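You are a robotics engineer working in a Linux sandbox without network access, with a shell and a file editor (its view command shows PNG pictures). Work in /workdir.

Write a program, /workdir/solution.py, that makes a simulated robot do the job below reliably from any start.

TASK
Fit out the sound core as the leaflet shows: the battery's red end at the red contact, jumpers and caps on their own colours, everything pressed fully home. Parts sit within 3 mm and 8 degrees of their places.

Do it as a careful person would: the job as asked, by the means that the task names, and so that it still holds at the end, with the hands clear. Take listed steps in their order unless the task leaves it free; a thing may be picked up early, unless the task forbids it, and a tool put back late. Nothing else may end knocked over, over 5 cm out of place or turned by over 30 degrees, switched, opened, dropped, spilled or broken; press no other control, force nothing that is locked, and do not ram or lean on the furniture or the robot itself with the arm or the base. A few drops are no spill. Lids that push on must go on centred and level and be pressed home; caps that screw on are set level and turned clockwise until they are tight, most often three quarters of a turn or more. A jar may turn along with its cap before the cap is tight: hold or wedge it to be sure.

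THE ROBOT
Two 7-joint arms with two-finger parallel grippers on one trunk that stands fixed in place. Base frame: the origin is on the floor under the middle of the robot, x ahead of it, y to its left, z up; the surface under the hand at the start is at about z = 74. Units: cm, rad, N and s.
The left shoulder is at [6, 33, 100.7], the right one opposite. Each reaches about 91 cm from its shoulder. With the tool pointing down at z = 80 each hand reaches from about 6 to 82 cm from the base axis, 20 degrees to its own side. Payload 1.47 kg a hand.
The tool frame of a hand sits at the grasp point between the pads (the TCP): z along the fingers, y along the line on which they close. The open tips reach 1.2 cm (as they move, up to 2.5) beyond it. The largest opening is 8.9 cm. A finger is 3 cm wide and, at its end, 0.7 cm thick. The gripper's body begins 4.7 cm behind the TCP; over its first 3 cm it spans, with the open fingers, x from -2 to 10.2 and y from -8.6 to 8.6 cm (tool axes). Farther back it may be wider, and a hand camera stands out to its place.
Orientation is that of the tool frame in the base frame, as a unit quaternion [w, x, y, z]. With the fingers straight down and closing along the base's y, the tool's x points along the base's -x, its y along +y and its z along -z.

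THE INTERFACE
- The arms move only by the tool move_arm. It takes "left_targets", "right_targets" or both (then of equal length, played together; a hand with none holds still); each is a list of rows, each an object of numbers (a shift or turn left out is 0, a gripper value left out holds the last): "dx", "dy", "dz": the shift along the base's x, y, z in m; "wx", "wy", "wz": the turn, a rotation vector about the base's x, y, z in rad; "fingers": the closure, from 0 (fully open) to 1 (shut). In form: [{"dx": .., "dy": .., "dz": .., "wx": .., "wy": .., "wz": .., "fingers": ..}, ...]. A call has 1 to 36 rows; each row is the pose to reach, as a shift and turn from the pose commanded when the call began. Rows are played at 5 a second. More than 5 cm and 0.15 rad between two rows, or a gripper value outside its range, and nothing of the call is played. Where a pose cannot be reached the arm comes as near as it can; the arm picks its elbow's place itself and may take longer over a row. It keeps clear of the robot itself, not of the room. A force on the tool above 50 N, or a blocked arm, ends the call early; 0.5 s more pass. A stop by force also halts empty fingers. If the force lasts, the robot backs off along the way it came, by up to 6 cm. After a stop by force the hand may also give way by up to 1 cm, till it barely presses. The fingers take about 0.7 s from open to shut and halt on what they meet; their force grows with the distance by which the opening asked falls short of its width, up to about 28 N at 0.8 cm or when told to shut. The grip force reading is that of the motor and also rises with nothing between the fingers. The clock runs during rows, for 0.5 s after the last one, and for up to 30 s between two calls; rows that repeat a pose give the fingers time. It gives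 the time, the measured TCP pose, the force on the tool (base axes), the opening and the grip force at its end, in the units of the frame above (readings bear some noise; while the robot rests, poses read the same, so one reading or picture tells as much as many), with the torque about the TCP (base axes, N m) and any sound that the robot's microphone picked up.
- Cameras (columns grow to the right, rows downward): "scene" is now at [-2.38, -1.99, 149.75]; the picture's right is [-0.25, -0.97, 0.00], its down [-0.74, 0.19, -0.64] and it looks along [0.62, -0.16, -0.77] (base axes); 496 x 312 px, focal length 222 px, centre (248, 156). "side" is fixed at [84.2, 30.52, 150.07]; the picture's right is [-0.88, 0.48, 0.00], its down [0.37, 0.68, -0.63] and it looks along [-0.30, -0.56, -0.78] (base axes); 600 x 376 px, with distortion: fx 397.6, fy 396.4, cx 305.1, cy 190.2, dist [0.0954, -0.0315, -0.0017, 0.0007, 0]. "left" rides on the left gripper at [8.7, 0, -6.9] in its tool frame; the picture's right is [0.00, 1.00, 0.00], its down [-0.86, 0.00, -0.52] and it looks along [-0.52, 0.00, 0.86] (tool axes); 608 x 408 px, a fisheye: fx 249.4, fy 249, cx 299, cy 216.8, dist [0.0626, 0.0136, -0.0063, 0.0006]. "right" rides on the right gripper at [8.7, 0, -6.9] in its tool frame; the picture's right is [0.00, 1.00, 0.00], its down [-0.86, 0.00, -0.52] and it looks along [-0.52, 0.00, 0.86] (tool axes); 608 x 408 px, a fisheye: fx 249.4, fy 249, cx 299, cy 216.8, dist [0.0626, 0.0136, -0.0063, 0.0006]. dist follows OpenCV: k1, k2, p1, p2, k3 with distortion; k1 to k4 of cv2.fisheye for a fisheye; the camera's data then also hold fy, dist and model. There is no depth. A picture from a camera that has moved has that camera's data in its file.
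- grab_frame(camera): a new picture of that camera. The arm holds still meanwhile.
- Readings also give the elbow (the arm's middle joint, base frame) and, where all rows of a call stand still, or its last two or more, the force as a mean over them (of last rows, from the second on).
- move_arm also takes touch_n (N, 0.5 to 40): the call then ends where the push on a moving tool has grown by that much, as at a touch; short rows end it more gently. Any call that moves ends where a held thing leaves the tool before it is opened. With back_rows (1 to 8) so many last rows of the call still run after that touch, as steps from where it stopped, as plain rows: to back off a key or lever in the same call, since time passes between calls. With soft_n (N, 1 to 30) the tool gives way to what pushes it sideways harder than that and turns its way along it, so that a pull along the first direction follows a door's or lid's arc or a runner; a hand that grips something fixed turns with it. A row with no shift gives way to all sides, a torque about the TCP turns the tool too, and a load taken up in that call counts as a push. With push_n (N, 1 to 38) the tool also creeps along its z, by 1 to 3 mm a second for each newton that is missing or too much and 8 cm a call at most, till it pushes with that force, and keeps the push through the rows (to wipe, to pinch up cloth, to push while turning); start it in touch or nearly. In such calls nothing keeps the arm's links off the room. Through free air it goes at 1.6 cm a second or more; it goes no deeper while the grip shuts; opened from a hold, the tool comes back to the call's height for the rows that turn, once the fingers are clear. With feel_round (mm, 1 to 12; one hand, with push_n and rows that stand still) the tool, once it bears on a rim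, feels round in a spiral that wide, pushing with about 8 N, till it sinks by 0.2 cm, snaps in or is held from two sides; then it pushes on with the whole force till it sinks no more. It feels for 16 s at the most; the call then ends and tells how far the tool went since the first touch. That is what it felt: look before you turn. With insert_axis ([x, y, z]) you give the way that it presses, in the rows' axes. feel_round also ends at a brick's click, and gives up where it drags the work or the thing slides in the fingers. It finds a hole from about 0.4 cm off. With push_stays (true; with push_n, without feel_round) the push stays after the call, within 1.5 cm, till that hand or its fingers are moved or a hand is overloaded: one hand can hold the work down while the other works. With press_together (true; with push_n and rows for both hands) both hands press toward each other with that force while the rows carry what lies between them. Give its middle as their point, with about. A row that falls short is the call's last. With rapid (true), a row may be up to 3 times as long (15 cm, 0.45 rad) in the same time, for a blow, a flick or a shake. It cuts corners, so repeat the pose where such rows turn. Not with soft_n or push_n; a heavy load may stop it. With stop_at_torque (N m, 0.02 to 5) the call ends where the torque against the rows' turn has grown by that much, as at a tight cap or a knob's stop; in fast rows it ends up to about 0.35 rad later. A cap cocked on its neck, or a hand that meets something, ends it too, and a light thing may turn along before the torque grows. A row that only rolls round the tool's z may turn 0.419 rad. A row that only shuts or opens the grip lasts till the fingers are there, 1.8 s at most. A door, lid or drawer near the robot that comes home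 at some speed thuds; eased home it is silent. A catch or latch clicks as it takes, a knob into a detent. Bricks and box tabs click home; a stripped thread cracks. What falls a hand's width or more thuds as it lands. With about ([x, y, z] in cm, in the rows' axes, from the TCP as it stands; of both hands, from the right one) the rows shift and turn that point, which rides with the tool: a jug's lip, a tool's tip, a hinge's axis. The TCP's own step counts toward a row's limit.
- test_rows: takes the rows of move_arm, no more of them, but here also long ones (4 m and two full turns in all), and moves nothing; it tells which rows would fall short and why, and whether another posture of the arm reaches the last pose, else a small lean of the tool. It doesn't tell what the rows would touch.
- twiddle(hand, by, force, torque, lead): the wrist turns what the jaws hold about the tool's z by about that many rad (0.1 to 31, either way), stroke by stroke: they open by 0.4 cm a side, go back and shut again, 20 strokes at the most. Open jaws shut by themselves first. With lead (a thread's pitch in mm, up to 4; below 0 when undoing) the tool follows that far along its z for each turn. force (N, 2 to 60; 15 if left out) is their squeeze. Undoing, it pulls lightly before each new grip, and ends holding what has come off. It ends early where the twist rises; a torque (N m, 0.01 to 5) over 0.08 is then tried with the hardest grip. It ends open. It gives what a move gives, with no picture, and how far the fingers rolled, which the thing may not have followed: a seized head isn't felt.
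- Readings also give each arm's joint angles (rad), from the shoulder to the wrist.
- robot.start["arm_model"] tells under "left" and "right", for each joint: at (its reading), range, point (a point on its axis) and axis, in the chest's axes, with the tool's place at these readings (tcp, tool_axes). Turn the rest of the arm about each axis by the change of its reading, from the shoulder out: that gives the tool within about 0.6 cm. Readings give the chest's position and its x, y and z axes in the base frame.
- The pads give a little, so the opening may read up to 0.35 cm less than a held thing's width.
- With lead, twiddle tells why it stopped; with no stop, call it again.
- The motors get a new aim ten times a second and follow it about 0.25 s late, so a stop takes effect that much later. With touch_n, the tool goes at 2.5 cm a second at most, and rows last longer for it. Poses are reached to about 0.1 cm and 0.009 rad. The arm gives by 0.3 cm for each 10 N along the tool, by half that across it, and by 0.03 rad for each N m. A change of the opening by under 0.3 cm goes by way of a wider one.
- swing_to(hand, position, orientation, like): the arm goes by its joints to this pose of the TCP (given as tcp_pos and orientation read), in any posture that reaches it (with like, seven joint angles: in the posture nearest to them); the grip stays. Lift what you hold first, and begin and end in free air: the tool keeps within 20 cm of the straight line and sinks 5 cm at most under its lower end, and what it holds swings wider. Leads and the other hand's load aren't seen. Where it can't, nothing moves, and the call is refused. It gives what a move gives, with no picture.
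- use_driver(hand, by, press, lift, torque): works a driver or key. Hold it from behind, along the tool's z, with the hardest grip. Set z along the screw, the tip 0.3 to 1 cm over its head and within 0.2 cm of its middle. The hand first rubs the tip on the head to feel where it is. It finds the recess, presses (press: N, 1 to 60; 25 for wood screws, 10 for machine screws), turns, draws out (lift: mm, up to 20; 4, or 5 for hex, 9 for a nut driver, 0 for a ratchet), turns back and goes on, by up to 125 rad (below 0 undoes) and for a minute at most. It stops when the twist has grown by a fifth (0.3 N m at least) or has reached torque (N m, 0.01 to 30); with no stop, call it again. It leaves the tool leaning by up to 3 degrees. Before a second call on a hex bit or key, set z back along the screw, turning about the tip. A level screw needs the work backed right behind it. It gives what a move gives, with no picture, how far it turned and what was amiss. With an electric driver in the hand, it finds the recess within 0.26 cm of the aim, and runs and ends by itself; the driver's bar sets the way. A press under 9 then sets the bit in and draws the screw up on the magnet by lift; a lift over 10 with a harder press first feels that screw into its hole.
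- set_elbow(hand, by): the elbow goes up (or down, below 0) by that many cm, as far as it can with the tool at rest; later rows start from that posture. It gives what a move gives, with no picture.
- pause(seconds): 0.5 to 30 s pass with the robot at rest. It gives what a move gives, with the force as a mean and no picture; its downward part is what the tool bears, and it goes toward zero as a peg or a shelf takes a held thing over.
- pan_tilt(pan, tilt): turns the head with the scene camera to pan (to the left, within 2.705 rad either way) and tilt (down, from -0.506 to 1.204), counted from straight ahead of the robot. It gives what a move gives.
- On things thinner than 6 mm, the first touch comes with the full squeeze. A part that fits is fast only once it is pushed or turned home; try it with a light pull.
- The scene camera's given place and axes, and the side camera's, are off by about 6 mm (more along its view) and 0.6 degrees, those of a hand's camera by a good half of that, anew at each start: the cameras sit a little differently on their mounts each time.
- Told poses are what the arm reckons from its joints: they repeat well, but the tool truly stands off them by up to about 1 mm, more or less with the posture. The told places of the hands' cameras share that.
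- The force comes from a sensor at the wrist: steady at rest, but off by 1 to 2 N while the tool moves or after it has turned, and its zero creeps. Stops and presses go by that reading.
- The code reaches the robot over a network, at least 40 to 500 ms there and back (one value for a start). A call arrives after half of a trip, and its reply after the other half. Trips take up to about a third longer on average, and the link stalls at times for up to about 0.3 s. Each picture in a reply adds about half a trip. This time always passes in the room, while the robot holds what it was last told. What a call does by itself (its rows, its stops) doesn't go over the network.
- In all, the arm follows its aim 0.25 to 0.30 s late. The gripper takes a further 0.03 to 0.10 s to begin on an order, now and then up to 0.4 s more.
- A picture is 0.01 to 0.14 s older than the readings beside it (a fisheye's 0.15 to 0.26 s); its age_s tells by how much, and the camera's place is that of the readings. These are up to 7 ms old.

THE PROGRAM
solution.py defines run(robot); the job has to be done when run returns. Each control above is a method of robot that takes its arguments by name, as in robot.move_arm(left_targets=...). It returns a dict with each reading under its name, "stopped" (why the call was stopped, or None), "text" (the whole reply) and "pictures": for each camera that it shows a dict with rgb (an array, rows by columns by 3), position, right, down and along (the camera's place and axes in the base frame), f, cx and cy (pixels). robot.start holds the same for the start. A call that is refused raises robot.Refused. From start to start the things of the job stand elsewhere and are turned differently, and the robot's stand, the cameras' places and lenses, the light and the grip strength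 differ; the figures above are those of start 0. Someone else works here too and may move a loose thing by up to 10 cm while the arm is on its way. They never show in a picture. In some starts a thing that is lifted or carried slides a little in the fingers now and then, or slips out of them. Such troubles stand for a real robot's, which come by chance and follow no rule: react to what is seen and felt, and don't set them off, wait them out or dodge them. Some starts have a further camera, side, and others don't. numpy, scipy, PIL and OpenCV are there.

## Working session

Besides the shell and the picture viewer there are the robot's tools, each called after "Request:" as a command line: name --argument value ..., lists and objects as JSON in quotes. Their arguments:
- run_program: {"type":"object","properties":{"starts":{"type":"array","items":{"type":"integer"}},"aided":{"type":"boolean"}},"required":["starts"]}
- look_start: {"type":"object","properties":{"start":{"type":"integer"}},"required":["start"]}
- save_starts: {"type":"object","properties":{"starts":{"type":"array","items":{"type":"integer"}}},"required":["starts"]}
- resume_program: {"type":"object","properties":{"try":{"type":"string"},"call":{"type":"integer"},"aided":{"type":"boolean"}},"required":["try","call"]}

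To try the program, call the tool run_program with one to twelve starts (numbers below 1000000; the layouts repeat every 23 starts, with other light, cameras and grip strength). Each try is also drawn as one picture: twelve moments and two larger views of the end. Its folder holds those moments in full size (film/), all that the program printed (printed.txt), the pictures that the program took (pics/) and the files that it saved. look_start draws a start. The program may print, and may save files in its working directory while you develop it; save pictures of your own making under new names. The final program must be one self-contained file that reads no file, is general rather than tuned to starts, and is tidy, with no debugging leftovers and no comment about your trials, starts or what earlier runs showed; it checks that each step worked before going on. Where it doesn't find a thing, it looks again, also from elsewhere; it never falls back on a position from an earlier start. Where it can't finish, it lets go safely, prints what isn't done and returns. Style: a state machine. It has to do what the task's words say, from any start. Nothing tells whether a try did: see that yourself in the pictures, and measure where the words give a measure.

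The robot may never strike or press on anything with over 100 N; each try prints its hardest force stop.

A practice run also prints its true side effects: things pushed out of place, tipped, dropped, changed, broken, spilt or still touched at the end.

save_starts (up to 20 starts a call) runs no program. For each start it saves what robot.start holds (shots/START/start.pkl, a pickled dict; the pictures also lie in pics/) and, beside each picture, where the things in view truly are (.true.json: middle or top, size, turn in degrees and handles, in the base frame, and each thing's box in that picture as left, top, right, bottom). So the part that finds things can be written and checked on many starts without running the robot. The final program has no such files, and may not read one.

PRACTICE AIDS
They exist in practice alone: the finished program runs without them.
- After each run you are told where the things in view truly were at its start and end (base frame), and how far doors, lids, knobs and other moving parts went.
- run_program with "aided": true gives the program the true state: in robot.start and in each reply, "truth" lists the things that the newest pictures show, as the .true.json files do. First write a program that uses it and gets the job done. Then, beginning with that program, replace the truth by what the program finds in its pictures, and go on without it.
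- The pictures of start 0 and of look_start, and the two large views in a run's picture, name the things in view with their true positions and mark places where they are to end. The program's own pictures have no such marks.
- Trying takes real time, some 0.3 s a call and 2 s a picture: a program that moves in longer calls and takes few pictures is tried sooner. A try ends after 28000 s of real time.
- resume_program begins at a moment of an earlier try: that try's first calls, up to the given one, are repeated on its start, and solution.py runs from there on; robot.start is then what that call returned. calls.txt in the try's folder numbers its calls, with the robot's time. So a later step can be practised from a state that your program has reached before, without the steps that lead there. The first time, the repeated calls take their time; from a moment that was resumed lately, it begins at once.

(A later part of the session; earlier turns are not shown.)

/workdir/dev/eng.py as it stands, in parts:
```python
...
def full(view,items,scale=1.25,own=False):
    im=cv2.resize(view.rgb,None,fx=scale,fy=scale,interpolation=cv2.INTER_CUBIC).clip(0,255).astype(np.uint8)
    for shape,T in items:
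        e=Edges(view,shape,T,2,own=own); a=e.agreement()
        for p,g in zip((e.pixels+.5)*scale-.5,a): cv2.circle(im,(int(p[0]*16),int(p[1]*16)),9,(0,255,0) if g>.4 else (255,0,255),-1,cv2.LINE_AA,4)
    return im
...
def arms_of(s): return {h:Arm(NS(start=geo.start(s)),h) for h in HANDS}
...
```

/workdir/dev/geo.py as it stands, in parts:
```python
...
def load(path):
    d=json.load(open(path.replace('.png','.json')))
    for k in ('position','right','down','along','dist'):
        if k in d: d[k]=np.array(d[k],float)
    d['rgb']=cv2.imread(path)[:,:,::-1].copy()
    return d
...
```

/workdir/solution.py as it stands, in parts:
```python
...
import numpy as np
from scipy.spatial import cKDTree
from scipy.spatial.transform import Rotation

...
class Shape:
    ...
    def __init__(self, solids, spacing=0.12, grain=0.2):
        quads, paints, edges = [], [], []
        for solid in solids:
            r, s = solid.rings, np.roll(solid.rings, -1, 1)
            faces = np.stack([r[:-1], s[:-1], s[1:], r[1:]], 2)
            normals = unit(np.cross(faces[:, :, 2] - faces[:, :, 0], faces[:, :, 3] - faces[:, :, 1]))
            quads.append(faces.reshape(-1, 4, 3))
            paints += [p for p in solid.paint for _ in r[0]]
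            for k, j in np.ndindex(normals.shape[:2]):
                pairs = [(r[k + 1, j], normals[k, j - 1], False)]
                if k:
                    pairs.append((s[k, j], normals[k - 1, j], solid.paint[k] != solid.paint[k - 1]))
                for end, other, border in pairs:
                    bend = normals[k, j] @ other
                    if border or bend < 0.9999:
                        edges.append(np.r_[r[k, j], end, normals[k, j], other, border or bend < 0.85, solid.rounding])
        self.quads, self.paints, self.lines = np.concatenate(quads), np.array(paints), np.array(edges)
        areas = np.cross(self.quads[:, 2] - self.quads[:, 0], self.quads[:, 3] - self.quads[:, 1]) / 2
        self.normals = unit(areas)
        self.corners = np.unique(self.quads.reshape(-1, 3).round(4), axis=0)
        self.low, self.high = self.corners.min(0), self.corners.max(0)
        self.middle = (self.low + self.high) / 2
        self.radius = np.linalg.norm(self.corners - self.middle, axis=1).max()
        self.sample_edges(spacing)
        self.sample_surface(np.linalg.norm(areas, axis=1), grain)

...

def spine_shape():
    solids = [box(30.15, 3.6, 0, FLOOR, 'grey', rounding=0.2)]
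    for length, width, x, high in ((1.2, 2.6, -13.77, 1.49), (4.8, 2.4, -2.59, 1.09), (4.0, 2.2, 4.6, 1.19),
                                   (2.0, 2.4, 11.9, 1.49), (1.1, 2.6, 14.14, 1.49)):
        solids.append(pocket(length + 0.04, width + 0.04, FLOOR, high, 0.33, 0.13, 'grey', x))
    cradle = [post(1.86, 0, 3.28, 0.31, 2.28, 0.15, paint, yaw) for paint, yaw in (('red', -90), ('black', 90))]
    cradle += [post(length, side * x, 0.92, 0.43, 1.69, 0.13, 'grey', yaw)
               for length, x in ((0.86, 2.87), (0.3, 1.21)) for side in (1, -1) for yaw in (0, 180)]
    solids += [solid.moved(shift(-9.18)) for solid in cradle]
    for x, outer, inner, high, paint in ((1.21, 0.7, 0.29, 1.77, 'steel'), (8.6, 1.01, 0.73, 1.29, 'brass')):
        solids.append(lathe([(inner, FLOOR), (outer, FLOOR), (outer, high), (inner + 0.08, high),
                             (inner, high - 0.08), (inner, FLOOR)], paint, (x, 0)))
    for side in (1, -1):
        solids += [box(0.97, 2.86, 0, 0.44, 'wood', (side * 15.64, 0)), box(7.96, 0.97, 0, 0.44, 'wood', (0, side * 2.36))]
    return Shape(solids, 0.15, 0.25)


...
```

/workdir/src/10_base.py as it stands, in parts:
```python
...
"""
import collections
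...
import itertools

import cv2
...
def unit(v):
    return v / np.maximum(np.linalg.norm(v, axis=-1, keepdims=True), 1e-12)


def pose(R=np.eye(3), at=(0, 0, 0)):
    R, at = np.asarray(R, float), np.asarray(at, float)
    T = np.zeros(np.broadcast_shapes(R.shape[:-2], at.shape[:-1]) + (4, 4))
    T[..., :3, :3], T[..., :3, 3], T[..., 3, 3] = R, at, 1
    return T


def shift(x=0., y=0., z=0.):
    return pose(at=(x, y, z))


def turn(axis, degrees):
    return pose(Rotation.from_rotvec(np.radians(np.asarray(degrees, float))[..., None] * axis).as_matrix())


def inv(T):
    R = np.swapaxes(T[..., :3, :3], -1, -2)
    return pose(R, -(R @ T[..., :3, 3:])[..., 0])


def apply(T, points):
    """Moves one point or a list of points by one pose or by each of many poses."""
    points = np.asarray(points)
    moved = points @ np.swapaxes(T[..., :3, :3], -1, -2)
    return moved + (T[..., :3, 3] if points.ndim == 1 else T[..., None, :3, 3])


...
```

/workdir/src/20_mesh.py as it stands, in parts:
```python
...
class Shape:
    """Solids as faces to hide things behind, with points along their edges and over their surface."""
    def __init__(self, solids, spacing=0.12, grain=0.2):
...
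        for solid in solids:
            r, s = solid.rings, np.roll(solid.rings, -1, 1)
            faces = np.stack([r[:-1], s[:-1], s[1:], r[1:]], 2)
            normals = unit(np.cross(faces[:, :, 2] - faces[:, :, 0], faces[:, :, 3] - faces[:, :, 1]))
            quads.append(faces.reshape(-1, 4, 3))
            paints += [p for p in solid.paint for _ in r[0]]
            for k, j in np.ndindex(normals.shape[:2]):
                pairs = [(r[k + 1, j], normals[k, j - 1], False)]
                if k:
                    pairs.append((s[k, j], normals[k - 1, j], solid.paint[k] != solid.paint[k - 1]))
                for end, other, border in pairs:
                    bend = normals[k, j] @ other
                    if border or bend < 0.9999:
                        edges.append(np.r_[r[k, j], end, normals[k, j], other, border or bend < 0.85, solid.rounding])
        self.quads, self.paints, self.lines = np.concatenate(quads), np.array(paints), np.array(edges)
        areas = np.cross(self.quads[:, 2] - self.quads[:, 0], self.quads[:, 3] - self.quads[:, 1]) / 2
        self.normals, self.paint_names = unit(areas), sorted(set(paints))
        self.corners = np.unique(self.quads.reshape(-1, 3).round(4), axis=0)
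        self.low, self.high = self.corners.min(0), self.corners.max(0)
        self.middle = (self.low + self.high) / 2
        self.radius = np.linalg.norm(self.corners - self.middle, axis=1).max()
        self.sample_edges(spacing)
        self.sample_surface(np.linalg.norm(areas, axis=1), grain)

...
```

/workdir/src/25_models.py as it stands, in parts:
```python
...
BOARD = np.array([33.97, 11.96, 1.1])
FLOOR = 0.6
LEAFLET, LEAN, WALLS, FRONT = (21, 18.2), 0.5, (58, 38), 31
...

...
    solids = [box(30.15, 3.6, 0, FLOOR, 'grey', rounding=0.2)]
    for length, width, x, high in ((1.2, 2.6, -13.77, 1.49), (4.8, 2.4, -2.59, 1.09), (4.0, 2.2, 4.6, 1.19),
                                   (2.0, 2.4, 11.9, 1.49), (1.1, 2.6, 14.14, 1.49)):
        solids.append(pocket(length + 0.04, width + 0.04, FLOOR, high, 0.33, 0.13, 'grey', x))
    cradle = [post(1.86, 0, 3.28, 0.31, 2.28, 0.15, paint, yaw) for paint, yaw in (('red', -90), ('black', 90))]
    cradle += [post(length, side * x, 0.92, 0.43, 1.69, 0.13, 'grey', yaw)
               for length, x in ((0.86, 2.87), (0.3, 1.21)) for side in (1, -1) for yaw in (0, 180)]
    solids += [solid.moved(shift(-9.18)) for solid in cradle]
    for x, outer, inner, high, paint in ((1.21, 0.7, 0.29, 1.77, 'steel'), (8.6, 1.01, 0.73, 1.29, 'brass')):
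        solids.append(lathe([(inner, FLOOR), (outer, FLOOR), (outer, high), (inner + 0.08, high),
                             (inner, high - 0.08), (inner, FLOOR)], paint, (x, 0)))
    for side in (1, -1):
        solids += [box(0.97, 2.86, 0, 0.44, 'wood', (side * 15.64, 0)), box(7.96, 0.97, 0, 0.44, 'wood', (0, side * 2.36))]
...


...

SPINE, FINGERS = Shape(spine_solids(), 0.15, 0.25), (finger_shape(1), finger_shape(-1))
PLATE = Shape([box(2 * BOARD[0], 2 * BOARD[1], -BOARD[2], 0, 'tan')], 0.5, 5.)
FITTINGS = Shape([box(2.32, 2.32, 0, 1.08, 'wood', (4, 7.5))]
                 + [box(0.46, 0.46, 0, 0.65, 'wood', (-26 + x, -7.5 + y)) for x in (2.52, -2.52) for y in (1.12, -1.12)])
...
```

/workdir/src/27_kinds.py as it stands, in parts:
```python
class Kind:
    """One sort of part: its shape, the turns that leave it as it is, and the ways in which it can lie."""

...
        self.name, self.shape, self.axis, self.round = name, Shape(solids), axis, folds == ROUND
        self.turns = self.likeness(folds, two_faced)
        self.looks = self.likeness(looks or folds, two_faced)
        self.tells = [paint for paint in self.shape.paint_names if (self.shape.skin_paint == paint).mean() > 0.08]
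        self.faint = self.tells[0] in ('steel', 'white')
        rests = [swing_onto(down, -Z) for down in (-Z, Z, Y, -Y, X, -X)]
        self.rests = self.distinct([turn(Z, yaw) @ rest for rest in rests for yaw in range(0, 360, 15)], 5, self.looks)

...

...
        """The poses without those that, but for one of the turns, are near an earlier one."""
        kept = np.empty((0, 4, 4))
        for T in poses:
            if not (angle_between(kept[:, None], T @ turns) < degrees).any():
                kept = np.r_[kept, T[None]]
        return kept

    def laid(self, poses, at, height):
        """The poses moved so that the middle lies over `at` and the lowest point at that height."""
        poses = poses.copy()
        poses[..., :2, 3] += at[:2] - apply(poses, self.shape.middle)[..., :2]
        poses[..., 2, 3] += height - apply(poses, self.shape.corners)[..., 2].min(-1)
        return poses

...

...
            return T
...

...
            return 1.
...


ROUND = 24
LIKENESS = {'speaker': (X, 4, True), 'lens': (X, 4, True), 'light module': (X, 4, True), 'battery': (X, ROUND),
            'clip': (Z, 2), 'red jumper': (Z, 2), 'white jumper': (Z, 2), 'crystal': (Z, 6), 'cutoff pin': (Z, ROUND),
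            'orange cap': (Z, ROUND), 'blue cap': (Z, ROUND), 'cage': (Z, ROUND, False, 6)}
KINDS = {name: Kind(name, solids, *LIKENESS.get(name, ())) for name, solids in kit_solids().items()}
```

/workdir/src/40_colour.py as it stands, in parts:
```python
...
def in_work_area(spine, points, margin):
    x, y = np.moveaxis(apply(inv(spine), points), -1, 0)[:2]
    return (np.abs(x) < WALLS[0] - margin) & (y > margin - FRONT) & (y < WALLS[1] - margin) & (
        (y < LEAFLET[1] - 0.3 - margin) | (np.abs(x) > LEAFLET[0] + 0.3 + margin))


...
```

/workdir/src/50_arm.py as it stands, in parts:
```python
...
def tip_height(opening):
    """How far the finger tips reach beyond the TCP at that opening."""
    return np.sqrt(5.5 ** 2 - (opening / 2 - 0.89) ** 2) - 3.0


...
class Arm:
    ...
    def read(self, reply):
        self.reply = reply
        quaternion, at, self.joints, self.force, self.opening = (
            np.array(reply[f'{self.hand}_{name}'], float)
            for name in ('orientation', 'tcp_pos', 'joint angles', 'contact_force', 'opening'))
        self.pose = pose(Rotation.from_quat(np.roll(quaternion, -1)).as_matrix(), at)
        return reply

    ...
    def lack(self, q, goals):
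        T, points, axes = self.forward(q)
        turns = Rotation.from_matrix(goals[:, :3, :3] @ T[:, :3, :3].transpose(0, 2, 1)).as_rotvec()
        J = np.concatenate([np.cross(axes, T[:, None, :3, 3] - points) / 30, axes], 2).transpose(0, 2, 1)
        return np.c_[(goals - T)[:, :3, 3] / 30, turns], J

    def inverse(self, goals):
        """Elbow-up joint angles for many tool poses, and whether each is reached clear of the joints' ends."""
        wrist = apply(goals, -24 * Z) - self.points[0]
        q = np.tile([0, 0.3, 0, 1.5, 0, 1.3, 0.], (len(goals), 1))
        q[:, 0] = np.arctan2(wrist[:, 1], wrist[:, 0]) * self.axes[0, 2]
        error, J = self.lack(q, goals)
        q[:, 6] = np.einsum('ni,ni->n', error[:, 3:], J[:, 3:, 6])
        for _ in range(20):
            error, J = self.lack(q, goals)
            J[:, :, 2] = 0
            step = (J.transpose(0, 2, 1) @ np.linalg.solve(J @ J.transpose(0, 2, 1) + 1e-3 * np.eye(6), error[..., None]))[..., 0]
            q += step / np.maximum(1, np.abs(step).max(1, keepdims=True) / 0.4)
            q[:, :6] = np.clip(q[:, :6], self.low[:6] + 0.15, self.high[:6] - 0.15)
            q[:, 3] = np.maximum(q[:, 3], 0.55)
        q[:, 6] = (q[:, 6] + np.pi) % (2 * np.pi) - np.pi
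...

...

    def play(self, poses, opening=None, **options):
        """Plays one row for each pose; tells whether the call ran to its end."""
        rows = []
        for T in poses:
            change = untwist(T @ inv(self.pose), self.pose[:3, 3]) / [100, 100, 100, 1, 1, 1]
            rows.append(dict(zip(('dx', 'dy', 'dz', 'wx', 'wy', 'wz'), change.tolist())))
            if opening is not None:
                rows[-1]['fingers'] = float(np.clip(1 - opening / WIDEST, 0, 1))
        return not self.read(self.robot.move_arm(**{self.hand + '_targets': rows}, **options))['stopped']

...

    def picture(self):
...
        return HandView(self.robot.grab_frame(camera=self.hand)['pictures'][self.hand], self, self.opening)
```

```bash
cd /workdir; python - <<'E'
p='/workdir/src/25_models.py'; s=open(p).read()
s=s.replace("def spine_shape():","def spine_solids():").replace("    return Shape(solids, 0.15, 0.25)\n","    return solids\n").replace("SPINE, FINGERS = spine_shape(),","SPINE, FINGERS = Shape(spine_solids(), 0.15, 0.25),")
open(p,'w').write(s)
p='/workdir/src/20_mesh.py'; s=open(p).read()
s=s.replace("        quads, paints, edges = [], [], []\n","        self.solids, quads, paints, edges = solids, [], [], []\n")
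open(p,'w').write(s)
p='/workdir/src/27_kinds.py'; s=open(p).read()
s=s.replace("def __init__(self, solids, axis=Z, folds=1, two_faced=False, looks=None):","def __init__(self, name, solids, axis=Z, folds=1, two_faced=False, looks=None):").replace("self.shape, self.axis, self.round = Shape(solids)","self.name, self.shape, self.axis, self.round = name, Shape(solids)").replace("Kind(solids, *","Kind(name, solids, *")
s=s.replace('''

ROUND = 24''','''
    def rolled_level(self, T):
        """A round part that lies on its side, rolled so that its y is level; any other pose as it is."""
        axis = T[:3, :3] @ self.axis
        if not self.round or abs(axis[2]) > 0.98:
            return T
        level = unit(np.cross(Z, axis))
        roll = turn(self.axis, np.degrees(np.arctan2(np.cross(T[:3, 1], level) @ axis, T[:3, 1] @ level)))
        return T @ shift(*self.shape.middle) @ roll @ shift(*-self.shape.middle)

    def unsteadiness(self, T):
        """A cost for leaving the part in that pose: none on a broad foot, endless where it would topple."""
        corners = apply(T, self.shape.corners) - apply(T, self.shape.middle)
        foot = corners[corners[:, 2] < corners[:, 2].min() + 0.03]
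        if self.round and abs(T[2, :3] @ self.axis) < 0.1:
            return 1.
        lean = (foot @ turn(Z, np.arange(0, 360, 15))[:, :3, 0].T).max(0).min() / -corners[:, 2].min()
        return 0. if lean > 0.3 else 12. if lean > 0.12 else np.inf


ROUND = 24''')
open(p,'w').write(s)
p='/workdir/src/50_arm.py'; s=open(p).read()
s=s.replace("""    def picture(self):
""","""    def picture(self):
        self.read(self.robot.pause(seconds=0.6))
""")
s=s.replace("""        return q, (np.abs(self.lack(q, goals)[0]).max(1) < 0.004) & (np.abs(q[:, 6]) < self.high[6] - 0.35)
""","""        wrist += self.points[0]
        off_trunk = (wrist[:, 0] > 20) & (np.linalg.norm(wrist[:, :2], axis=1) > 29)
        return q, (np.abs(self.lack(q, goals)[0]).max(1) < 0.004) & (np.abs(q[:, 6]) < self.high[6] - 0.35) & off_trunk
""")
open(p,'w').write(s)
E
cat > src/60_plan.py <<'E'


# ---------------------------------------------------------------- room for the hand

PLAY = 0.6  # how much wider than a part the fingers open


def skin_of(step, x, y, z):
    """Points over the surface of a box, given by its range along each axis."""
    ticks = [np.linspace(low, high, int(np.ceil((high - low) / step)) + 1) for low, high in (x, y, z)]
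    points = np.array(list(itertools.product(*ticks)))
    return points[((points == points.min(0)) | (points == points.max(0))).any(1)]


@functools.lru_cache
def hand_points(width):
    """Points close together over the fingers, as they close on that width, and far apart over the rest of the hand."""
    inner, outer, tip = width / 2, (width + PLAY) / 2, tip_height(width)
    finger = np.r_[skin_of(0.3, (-1.5, 1.5), (inner, outer + 0.8), (tip - 3.8, tip)),
                   skin_of(0.3, (-0.8, 0.8), (outer + 1.35, outer + 1.35), (tip - 3.8, tip - 1))]
    finger = finger[(finger[:, 1] > outer + 0.7) | (np.abs(finger[:, 0]) > 1.4) | (finger[:, 2] > tip - 0.1)]
    elbows = 6.3 + 0.3 * width
    boxes = (((-1.2, 1.2), (-outer - 3.5, outer + 3.5), (-4, -2)), ((-1.2, 1.2), (-elbows, elbows), (-8, -4)),
             ((-3.8, 3.8), (-5.4, 5.4), (-17, -4.5)), ((4, 11.2), (-1.8, 1.8), (-10, -5.9)), ((-6, -4), (-4, 4), (-12, -7.6)),
             ((-6.5, 6.5), (-6.5, 6.5), (-30, -17)))
    return np.r_[finger, finger * [1, -1, 1]], np.concatenate([skin_of(1.8, *sides) for sides in boxes])


class Relief:
    """The height of everything on and round the table, with each thing widened a little, more and much."""
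    CELL, LOW = 0.1, np.array([-66, -40])

    def __init__(self, spine, things):
        self.spine = spine
        x, y = np.meshgrid(np.arange(self.LOW[0], 66, self.CELL), np.arange(self.LOW[1], 46, self.CELL), indexing='ij', sparse=True)
        heights = np.where((np.abs(x) < BOARD[0]) & (np.abs(y) < BOARD[1]), 0, -BOARD[2]).astype(np.float32)
        heights += (np.abs(x) < LEAFLET[0] + 1) * np.clip((y - LEAFLET[1] + 0.3) / LEAN, 0, 29)
        heights[(np.abs(x) > WALLS[0]) | (y > WALLS[1])] = 60
        for shape, T in things:
            points = apply(inv(spine) @ T, shape.cloud)
            np.maximum.at(heights.ravel(), self.cells(points, heights), points[:, 2])
        self.maps = [cv2.dilate(heights, cv2.getStructuringElement(cv2.MORPH_ELLIPSE, (size, size))) for size in (3, 7)]
        self.maps.append(cv2.dilate(heights, np.ones((23, 23))))

    def cells(self, points, heights):
        i, j = (np.clip((points[..., k] - self.LOW[k]) / self.CELL, 0, heights.shape[k] - 1).astype(np.int32) for k in (0, 1))
        return i * heights.shape[1] + j

    def clearance(self, tools, points, widened):
        """For each tool pose, how far the least clear of the points stays above what lies under it."""
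        points = apply((inv(self.spine) @ tools).astype(np.float32), points.astype(np.float32))
        return (points[..., 2] - self.maps[widened].take(self.cells(points, self.maps[0]))).min(-1, initial=np.inf)

    def crowding(self, tools, width):
        """A cost for tool poses that differ only in place: it grows as the hand nears things, and is endless at a touch."""
        fingers, body = hand_points(width)
        first = apply(inv(self.spine) @ tools[0], body)
        body = body[first[:, 2] < self.maps[2].take(self.cells(first, self.maps[0])) + 9]
        fingers = fingers[apply(tools[0], fingers)[:, 2] + (tools[:, 2, 3].min() - tools[0, 2, 3]) < self.spine[2, 3] + 4.8]
        tight, roomy, wide = (self.clearance(tools, *case) for case in ((fingers, 0), (fingers, 1), (body, 2)))
        cost = 4 * np.maximum(0.35 - tight, 0) + 1.2 * (roomy < 0.1) + np.maximum(1.2 - wide, 0)
        return np.where((tight > 0.13) & (wide > 0.4), cost, np.inf)

    def free_spot(self, near):
        """A level place as near as can be to that point, well away from everything else."""
        coarse = self.maps[2][::5, ::5]
        uneven = cv2.morphologyEx(coarse, cv2.MORPH_GRADIENT, np.ones((3, 3))) + np.maximum(coarse, 0) > 0.01
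        room = cv2.distanceTransform(np.uint8(~uneven), cv2.DIST_L2, 3) * 5 * self.CELL
        spots = apply(self.spine, np.dstack([np.moveaxis(np.indices(coarse.shape), 0, -1) * 5 * self.CELL + self.LOW, coarse]))
        cost = np.linalg.norm(spots[..., :2] - near, axis=-1) + 5 * np.maximum(4 - room, 0) + 99 * ~in_work_area(self.spine, spots, 6)
        return spots[np.unravel_index(cost.argmin(), cost.shape)]


# ---------------------------------------------------------------- grips

class Grips:
    """The ways to hold one kind of part: tool poses in the part's frame, by direction and by offset, with their costs."""

    def __init__(self, kind):
        shape, poses, costs, self.widths = kind.shape, [], [], []
        points = np.r_[shape.edge, shape.skin]
        offsets = np.array(list(itertools.product(np.arange(-1.6, 1.7, 0.4), [0], np.arange(-1.4, 2, 0.15))))
        for closer in [Y] if kind.round else [Y, X]:
            width = round(np.ptp(shape.corners @ closer), 2)
            face = points[points @ closer > width / 2 - 0.03]
            face = face - np.outer(face @ closer, closer)
            edgy = kind.name == 'crystal' and closer is Y
            for side, angle in itertools.product([1] if len(kind.turns) > 1 and kind.name != 'battery' else [1, -1], range(0, 360, 15)):
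                z = turn(closer, angle)[:3, :3] @ -Z
                R = np.array([np.cross(side * closer, z), side * closer, z]).T
                centre = (face.min(0) + face.max(0)) / 2
                local = (face - centre) @ R - offsets[:, None]
                inside = np.minimum(1.42 - np.abs(local[..., 0]), -local[..., 2] - 0.05)
                bite, share = inside.max(1), (inside > 0.1) / np.maximum((inside > 0.1).sum(1, keepdims=True), 1)
                held = share @ face
                breadth = np.sqrt(np.maximum(share @ (face ** 2).sum(1) - (held ** 2).sum(1), 0))
                cost = 0.8 / np.clip(bite, 0.1, 1.2) + 0.4 / (breadth + 0.1) + 0.6 * np.linalg.norm(held[:, :2], axis=1)
                costs.append(np.where(bite > 0.33, cost + 0.1 * np.abs(offsets[:, 0]) + edgy, np.inf))
                poses.append(pose(R, centre + (offsets - tip_height(width) * Z) @ R.T))
                self.widths.append(width)
        self.kind, self.poses, self.costs = kind, np.array(poses), np.array(costs)

    def options(self, T, relief, arms, strictness):
        """For a part at that pose: the cost of each grip for each arm, and the tool pose that goes with it."""
        parts = self.kind.rolled_level(T) @ self.kind.turns
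        costs = np.full((len(arms),) + self.costs.shape, np.inf)
        turns = np.zeros(costs.shape, int)
        middles = parts[:, None] @ self.poses[np.arange(len(self.poses)), self.costs.argmin(1)]
        upright = (middles[..., 2, 2] < -0.38) & (np.abs(middles[..., 2, 1]) < (0.1 if self.kind.round else 0.7))
        index = np.argwhere(upright & (middles[..., 2, 0] > -0.7))
        if len(index):
            middles = middles[tuple(index.T)]
            effort = np.array([arm.effort(middles) for arm in arms])
            effort += strictness * ((np.arccos(-middles[:, 2, 2].clip(-1, 1)) / 0.52) ** 2 + np.maximum(-middles[:, 2, 0], 0))
            for (j, a), extra in zip(index, effort.T):
                usable = np.flatnonzero(np.isfinite(self.costs[a]))
                if np.isfinite(extra).any():
                    cost = extra[:, None] + relief.crowding(parts[j] @ self.poses[a, usable], self.widths[a])
                    turns[:, a, usable] = np.where(cost < costs[:, a, usable], j, turns[:, a, usable])
                    costs[:, a, usable] = np.minimum(cost, costs[:, a, usable])
        return costs, lambda arm, a, b: parts[turns[arm, a, b]] @ self.poses[a, b]


grips_of = functools.lru_cache(Grips)
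Move = collections.namedtuple('Move', 'arm width take put seats')
REGRIP = 5.  # the cost of setting a part down and taking it anew


def plan_move(kind, T, seat, relief, arms, spots):
    """The next move on the cheapest way from that pose to the seat, or with no seat to a free spot; None if there is none."""
    grips = grips_of(kind)
    take, taken = grips.options(T, relief, arms, 0.5)
    take = take + grips.costs
    if not np.isfinite(take).any():
        return None
    ends = [grips.options(seat, relief, arms, 3.)] if seat is not None else []
    onward = [0.] * len(ends)
    if not ends or (take + ends[0][0]).min() > take.min() + 2 * REGRIP:
        rests = kind.distinct(kind.rests[np.isfinite([kind.unsteadiness(rest) for rest in kind.rests])], 25, kind.turns)
        stages = np.concatenate([kind.laid(rests, spot, spot[2]) for spot in spots])
        between = [grips.options(stage, relief, arms, 0.5) for stage in stages]
        wobble = np.array([REGRIP + kind.unsteadiness(stage) for stage in stages])
        values = wobble if seat is None else np.full(len(stages), np.inf)
        for _ in range(3 * len(ends)):
            ahead = functools.reduce(np.minimum, (costs + value for (costs, _), value in zip(between, values)), ends[0][0])
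            values = wobble + [(costs + grips.costs + ahead).min() for costs, _ in between]
        ends, onward = ends + between, onward + list(values)
    totals = [(take + costs).min() + value for (costs, _), value in zip(ends, onward)]
    best = int(np.argmin(totals))
    if np.isfinite(totals[best]):
        choice = np.unravel_index((take + ends[best][0]).argmin(), take.shape)
        return Move(arms[choice[0]], grips.widths[choice[1]], taken(*choice), ends[best][1](*choice), seat is not None and best == 0)
E
python - <<'E'
p='/workdir/src/10_base.py'; s=open(p).read(); s=s.replace("import itertools\n","import collections\nimport functools\nimport itertools\n").replace("from scipy.spatial import cKDTree\n",""); open(p,'w').write(s)
p='/workdir/src/27_kinds.py'; s=open(p).read()
s=s.replace("def distinct(self, poses):","def distinct(self, poses, degrees, turns):\n        \"\"\"The poses without those that, but for one of the turns, are near an earlier one.\"\"\"").replace("T @ self.looks) < 5)","T @ turns) < degrees)").replace("for yaw in range(0, 360, 15)])","for yaw in range(0, 360, 15)], 5, self.looks)")
open(p,'w').write(s)
p='/workdir/src/50_arm.py'; s=open(p).read()
s=s.replace('''    def play(self''','''    def effort(self, goals):
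        """A cost for each tool pose: it grows near the end of the arm's reach or of a joint's, and is endless beyond."""
        q, reached = self.inverse(goals)
        slack = np.minimum(q - self.low, self.high - q).min(1)
        return np.where(reached, 3 * np.maximum(1 - q[:, 3], 0) + 2 * np.maximum(0.6 - slack, 0) + 0.05 * np.abs(q[:, 6]), np.inf)

    def play(self''')
open(p,'w').write(s)
E
cat > src/65_steps.py <<'E'


# ---------------------------------------------------------------- the job

# The leaflet's steps: the part, its place along the spine, its height over the spine's floor, and how deep it goes in.
STEPS = (('speaker', -13.77, 0, 0.9), ('battery', -9.18, 0, 1.7), ('clip', -11.08, 0, 1.4), ('clip', -7.28, 0, 1.4),
         ('sound card', -2.59, 0, 0.5), ('switch block', 4.6, 0, 0.6), ('red jumper', -3.99, 1.25, 0.6),
         ('white jumper', -1.19, 1.25, 0.6), ('cutoff pin', 1.21, 0.27, 0.9), ('orange cap', 3.5, 1.55, 0.77),
         ('blue cap', 5.7, 1.55, 0.77), ('crystal', 8.6, 0, 0.7), ('light module', 11.9, 0, 0.9), ('lens', 14.14, 0, 0.9),
         ('cage', 8.6, 0, 0.7))
E
cd dev; cat > p1.py <<'E'
from eng import *
boot=pickle.load(open('boot.pkl','rb')); cal=pickle.load(open('cal.pkl','rb'))
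def desc(T): return f"{np.degrees(np.arcsin(T[2,0])):.0f}/{np.degrees(np.arcsin(T[2,1])):.0f}y{np.degrees(np.arctan2(T[1,0],T[0,0])):.0f}"
for s in eval(sys.argv[1]):
    S=cal[s][0]; arms=list(arms_of(s).values()); parts=[[t['kind'],T] for t,T,a,i in boot[s]]; done=[]; t0=time.time(); line=[]
    for n,x,z,deep in STEPS:
        k=KINDS[n]; p=[p for p in parts if p[0]==n][0]; parts=[q for q in parts if q is not p]; seat=S@shift(x,0,FLOOR+z)
        R=Relief(S,[(SPINE,S),(FITTINGS,S)]+done+[(KINDS[m].shape,T) for m,T in parts]); T=p[1]; out=n[:7]+':'
        for it in range(4):
            m=plan_move(k,T,seat,R,arms,[R.free_spot([48,0])])
            if m is None: out+='NONE'; break
            T=m.put@inv(m.take)@T
            tip=apply(inv(S)@m.put,[0,0,tip_height(m.width)])
            out+=f"{m.arm.hand[0]} w{m.width} {desc(m.take)}>{desc(m.put)} "+(f"x{tip[0]-x:.1f} z{tip[2]:.2f}" if m.seats else '| ')
            if m.seats: break
        if len(sys.argv)>2 or '|' in out or 'NONE' in out: line.append(out)
        done.append((k.shape,seat))
    print(s,f'{time.time()-t0:.0f}s',*line,sep='\n   ',flush=True)
E
export OMP_NUM_THREADS=1 OPENBLAS_NUM_THREADS=1; python p1.py "[2]" v
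```

```text
2
   8s
   speaker:l w2.6 0/2y5>0/-0y-90 x-0.8 z1.95
   battery:l w1.8 30/0y82>30/-0y-90 x0.8 z1.68
   clip:r w2.72 -1/-1y49>-0/0y90 x0.0 z2.07
   clip:l w2.72 -1/-1y-12>0/-0y-90 x0.0 z2.07
   sound c:r w2.36 -0/0y3>-0/0y90 x0.0 z1.27
   switch :l w2.2 14/21y-49>30/-0y-90 x-0.9 z2.13
   red jum:l w1.2 1/0y28>0/0y0 x0.0 z2.91
   white j:l w1.6 17/1y4>15/-0y-90 x0.4 z3.17
   cutoff :l w1.4 16/-1y-10>15/-0y-90 x0.8 z2.43
   orange :r w1.5 0/-0y13>-0/0y90 x-0.0 z2.57
   blue ca:r w1.5 0/1y9>-0/0y90 x0.4 z2.57
   crystal:r w1.21 -1/-1y24>-0/0y60 x0.7 z1.85
   light m:r w2.39 -0/1y39>-0/0y90 x-0.0 z1.84
   lens:r w2.58 1/1y82>-0/0y90 x0.8 z1.94
   cage:r w2.8 0/0y-4>-0/0y75 x0.0 z2.95
```

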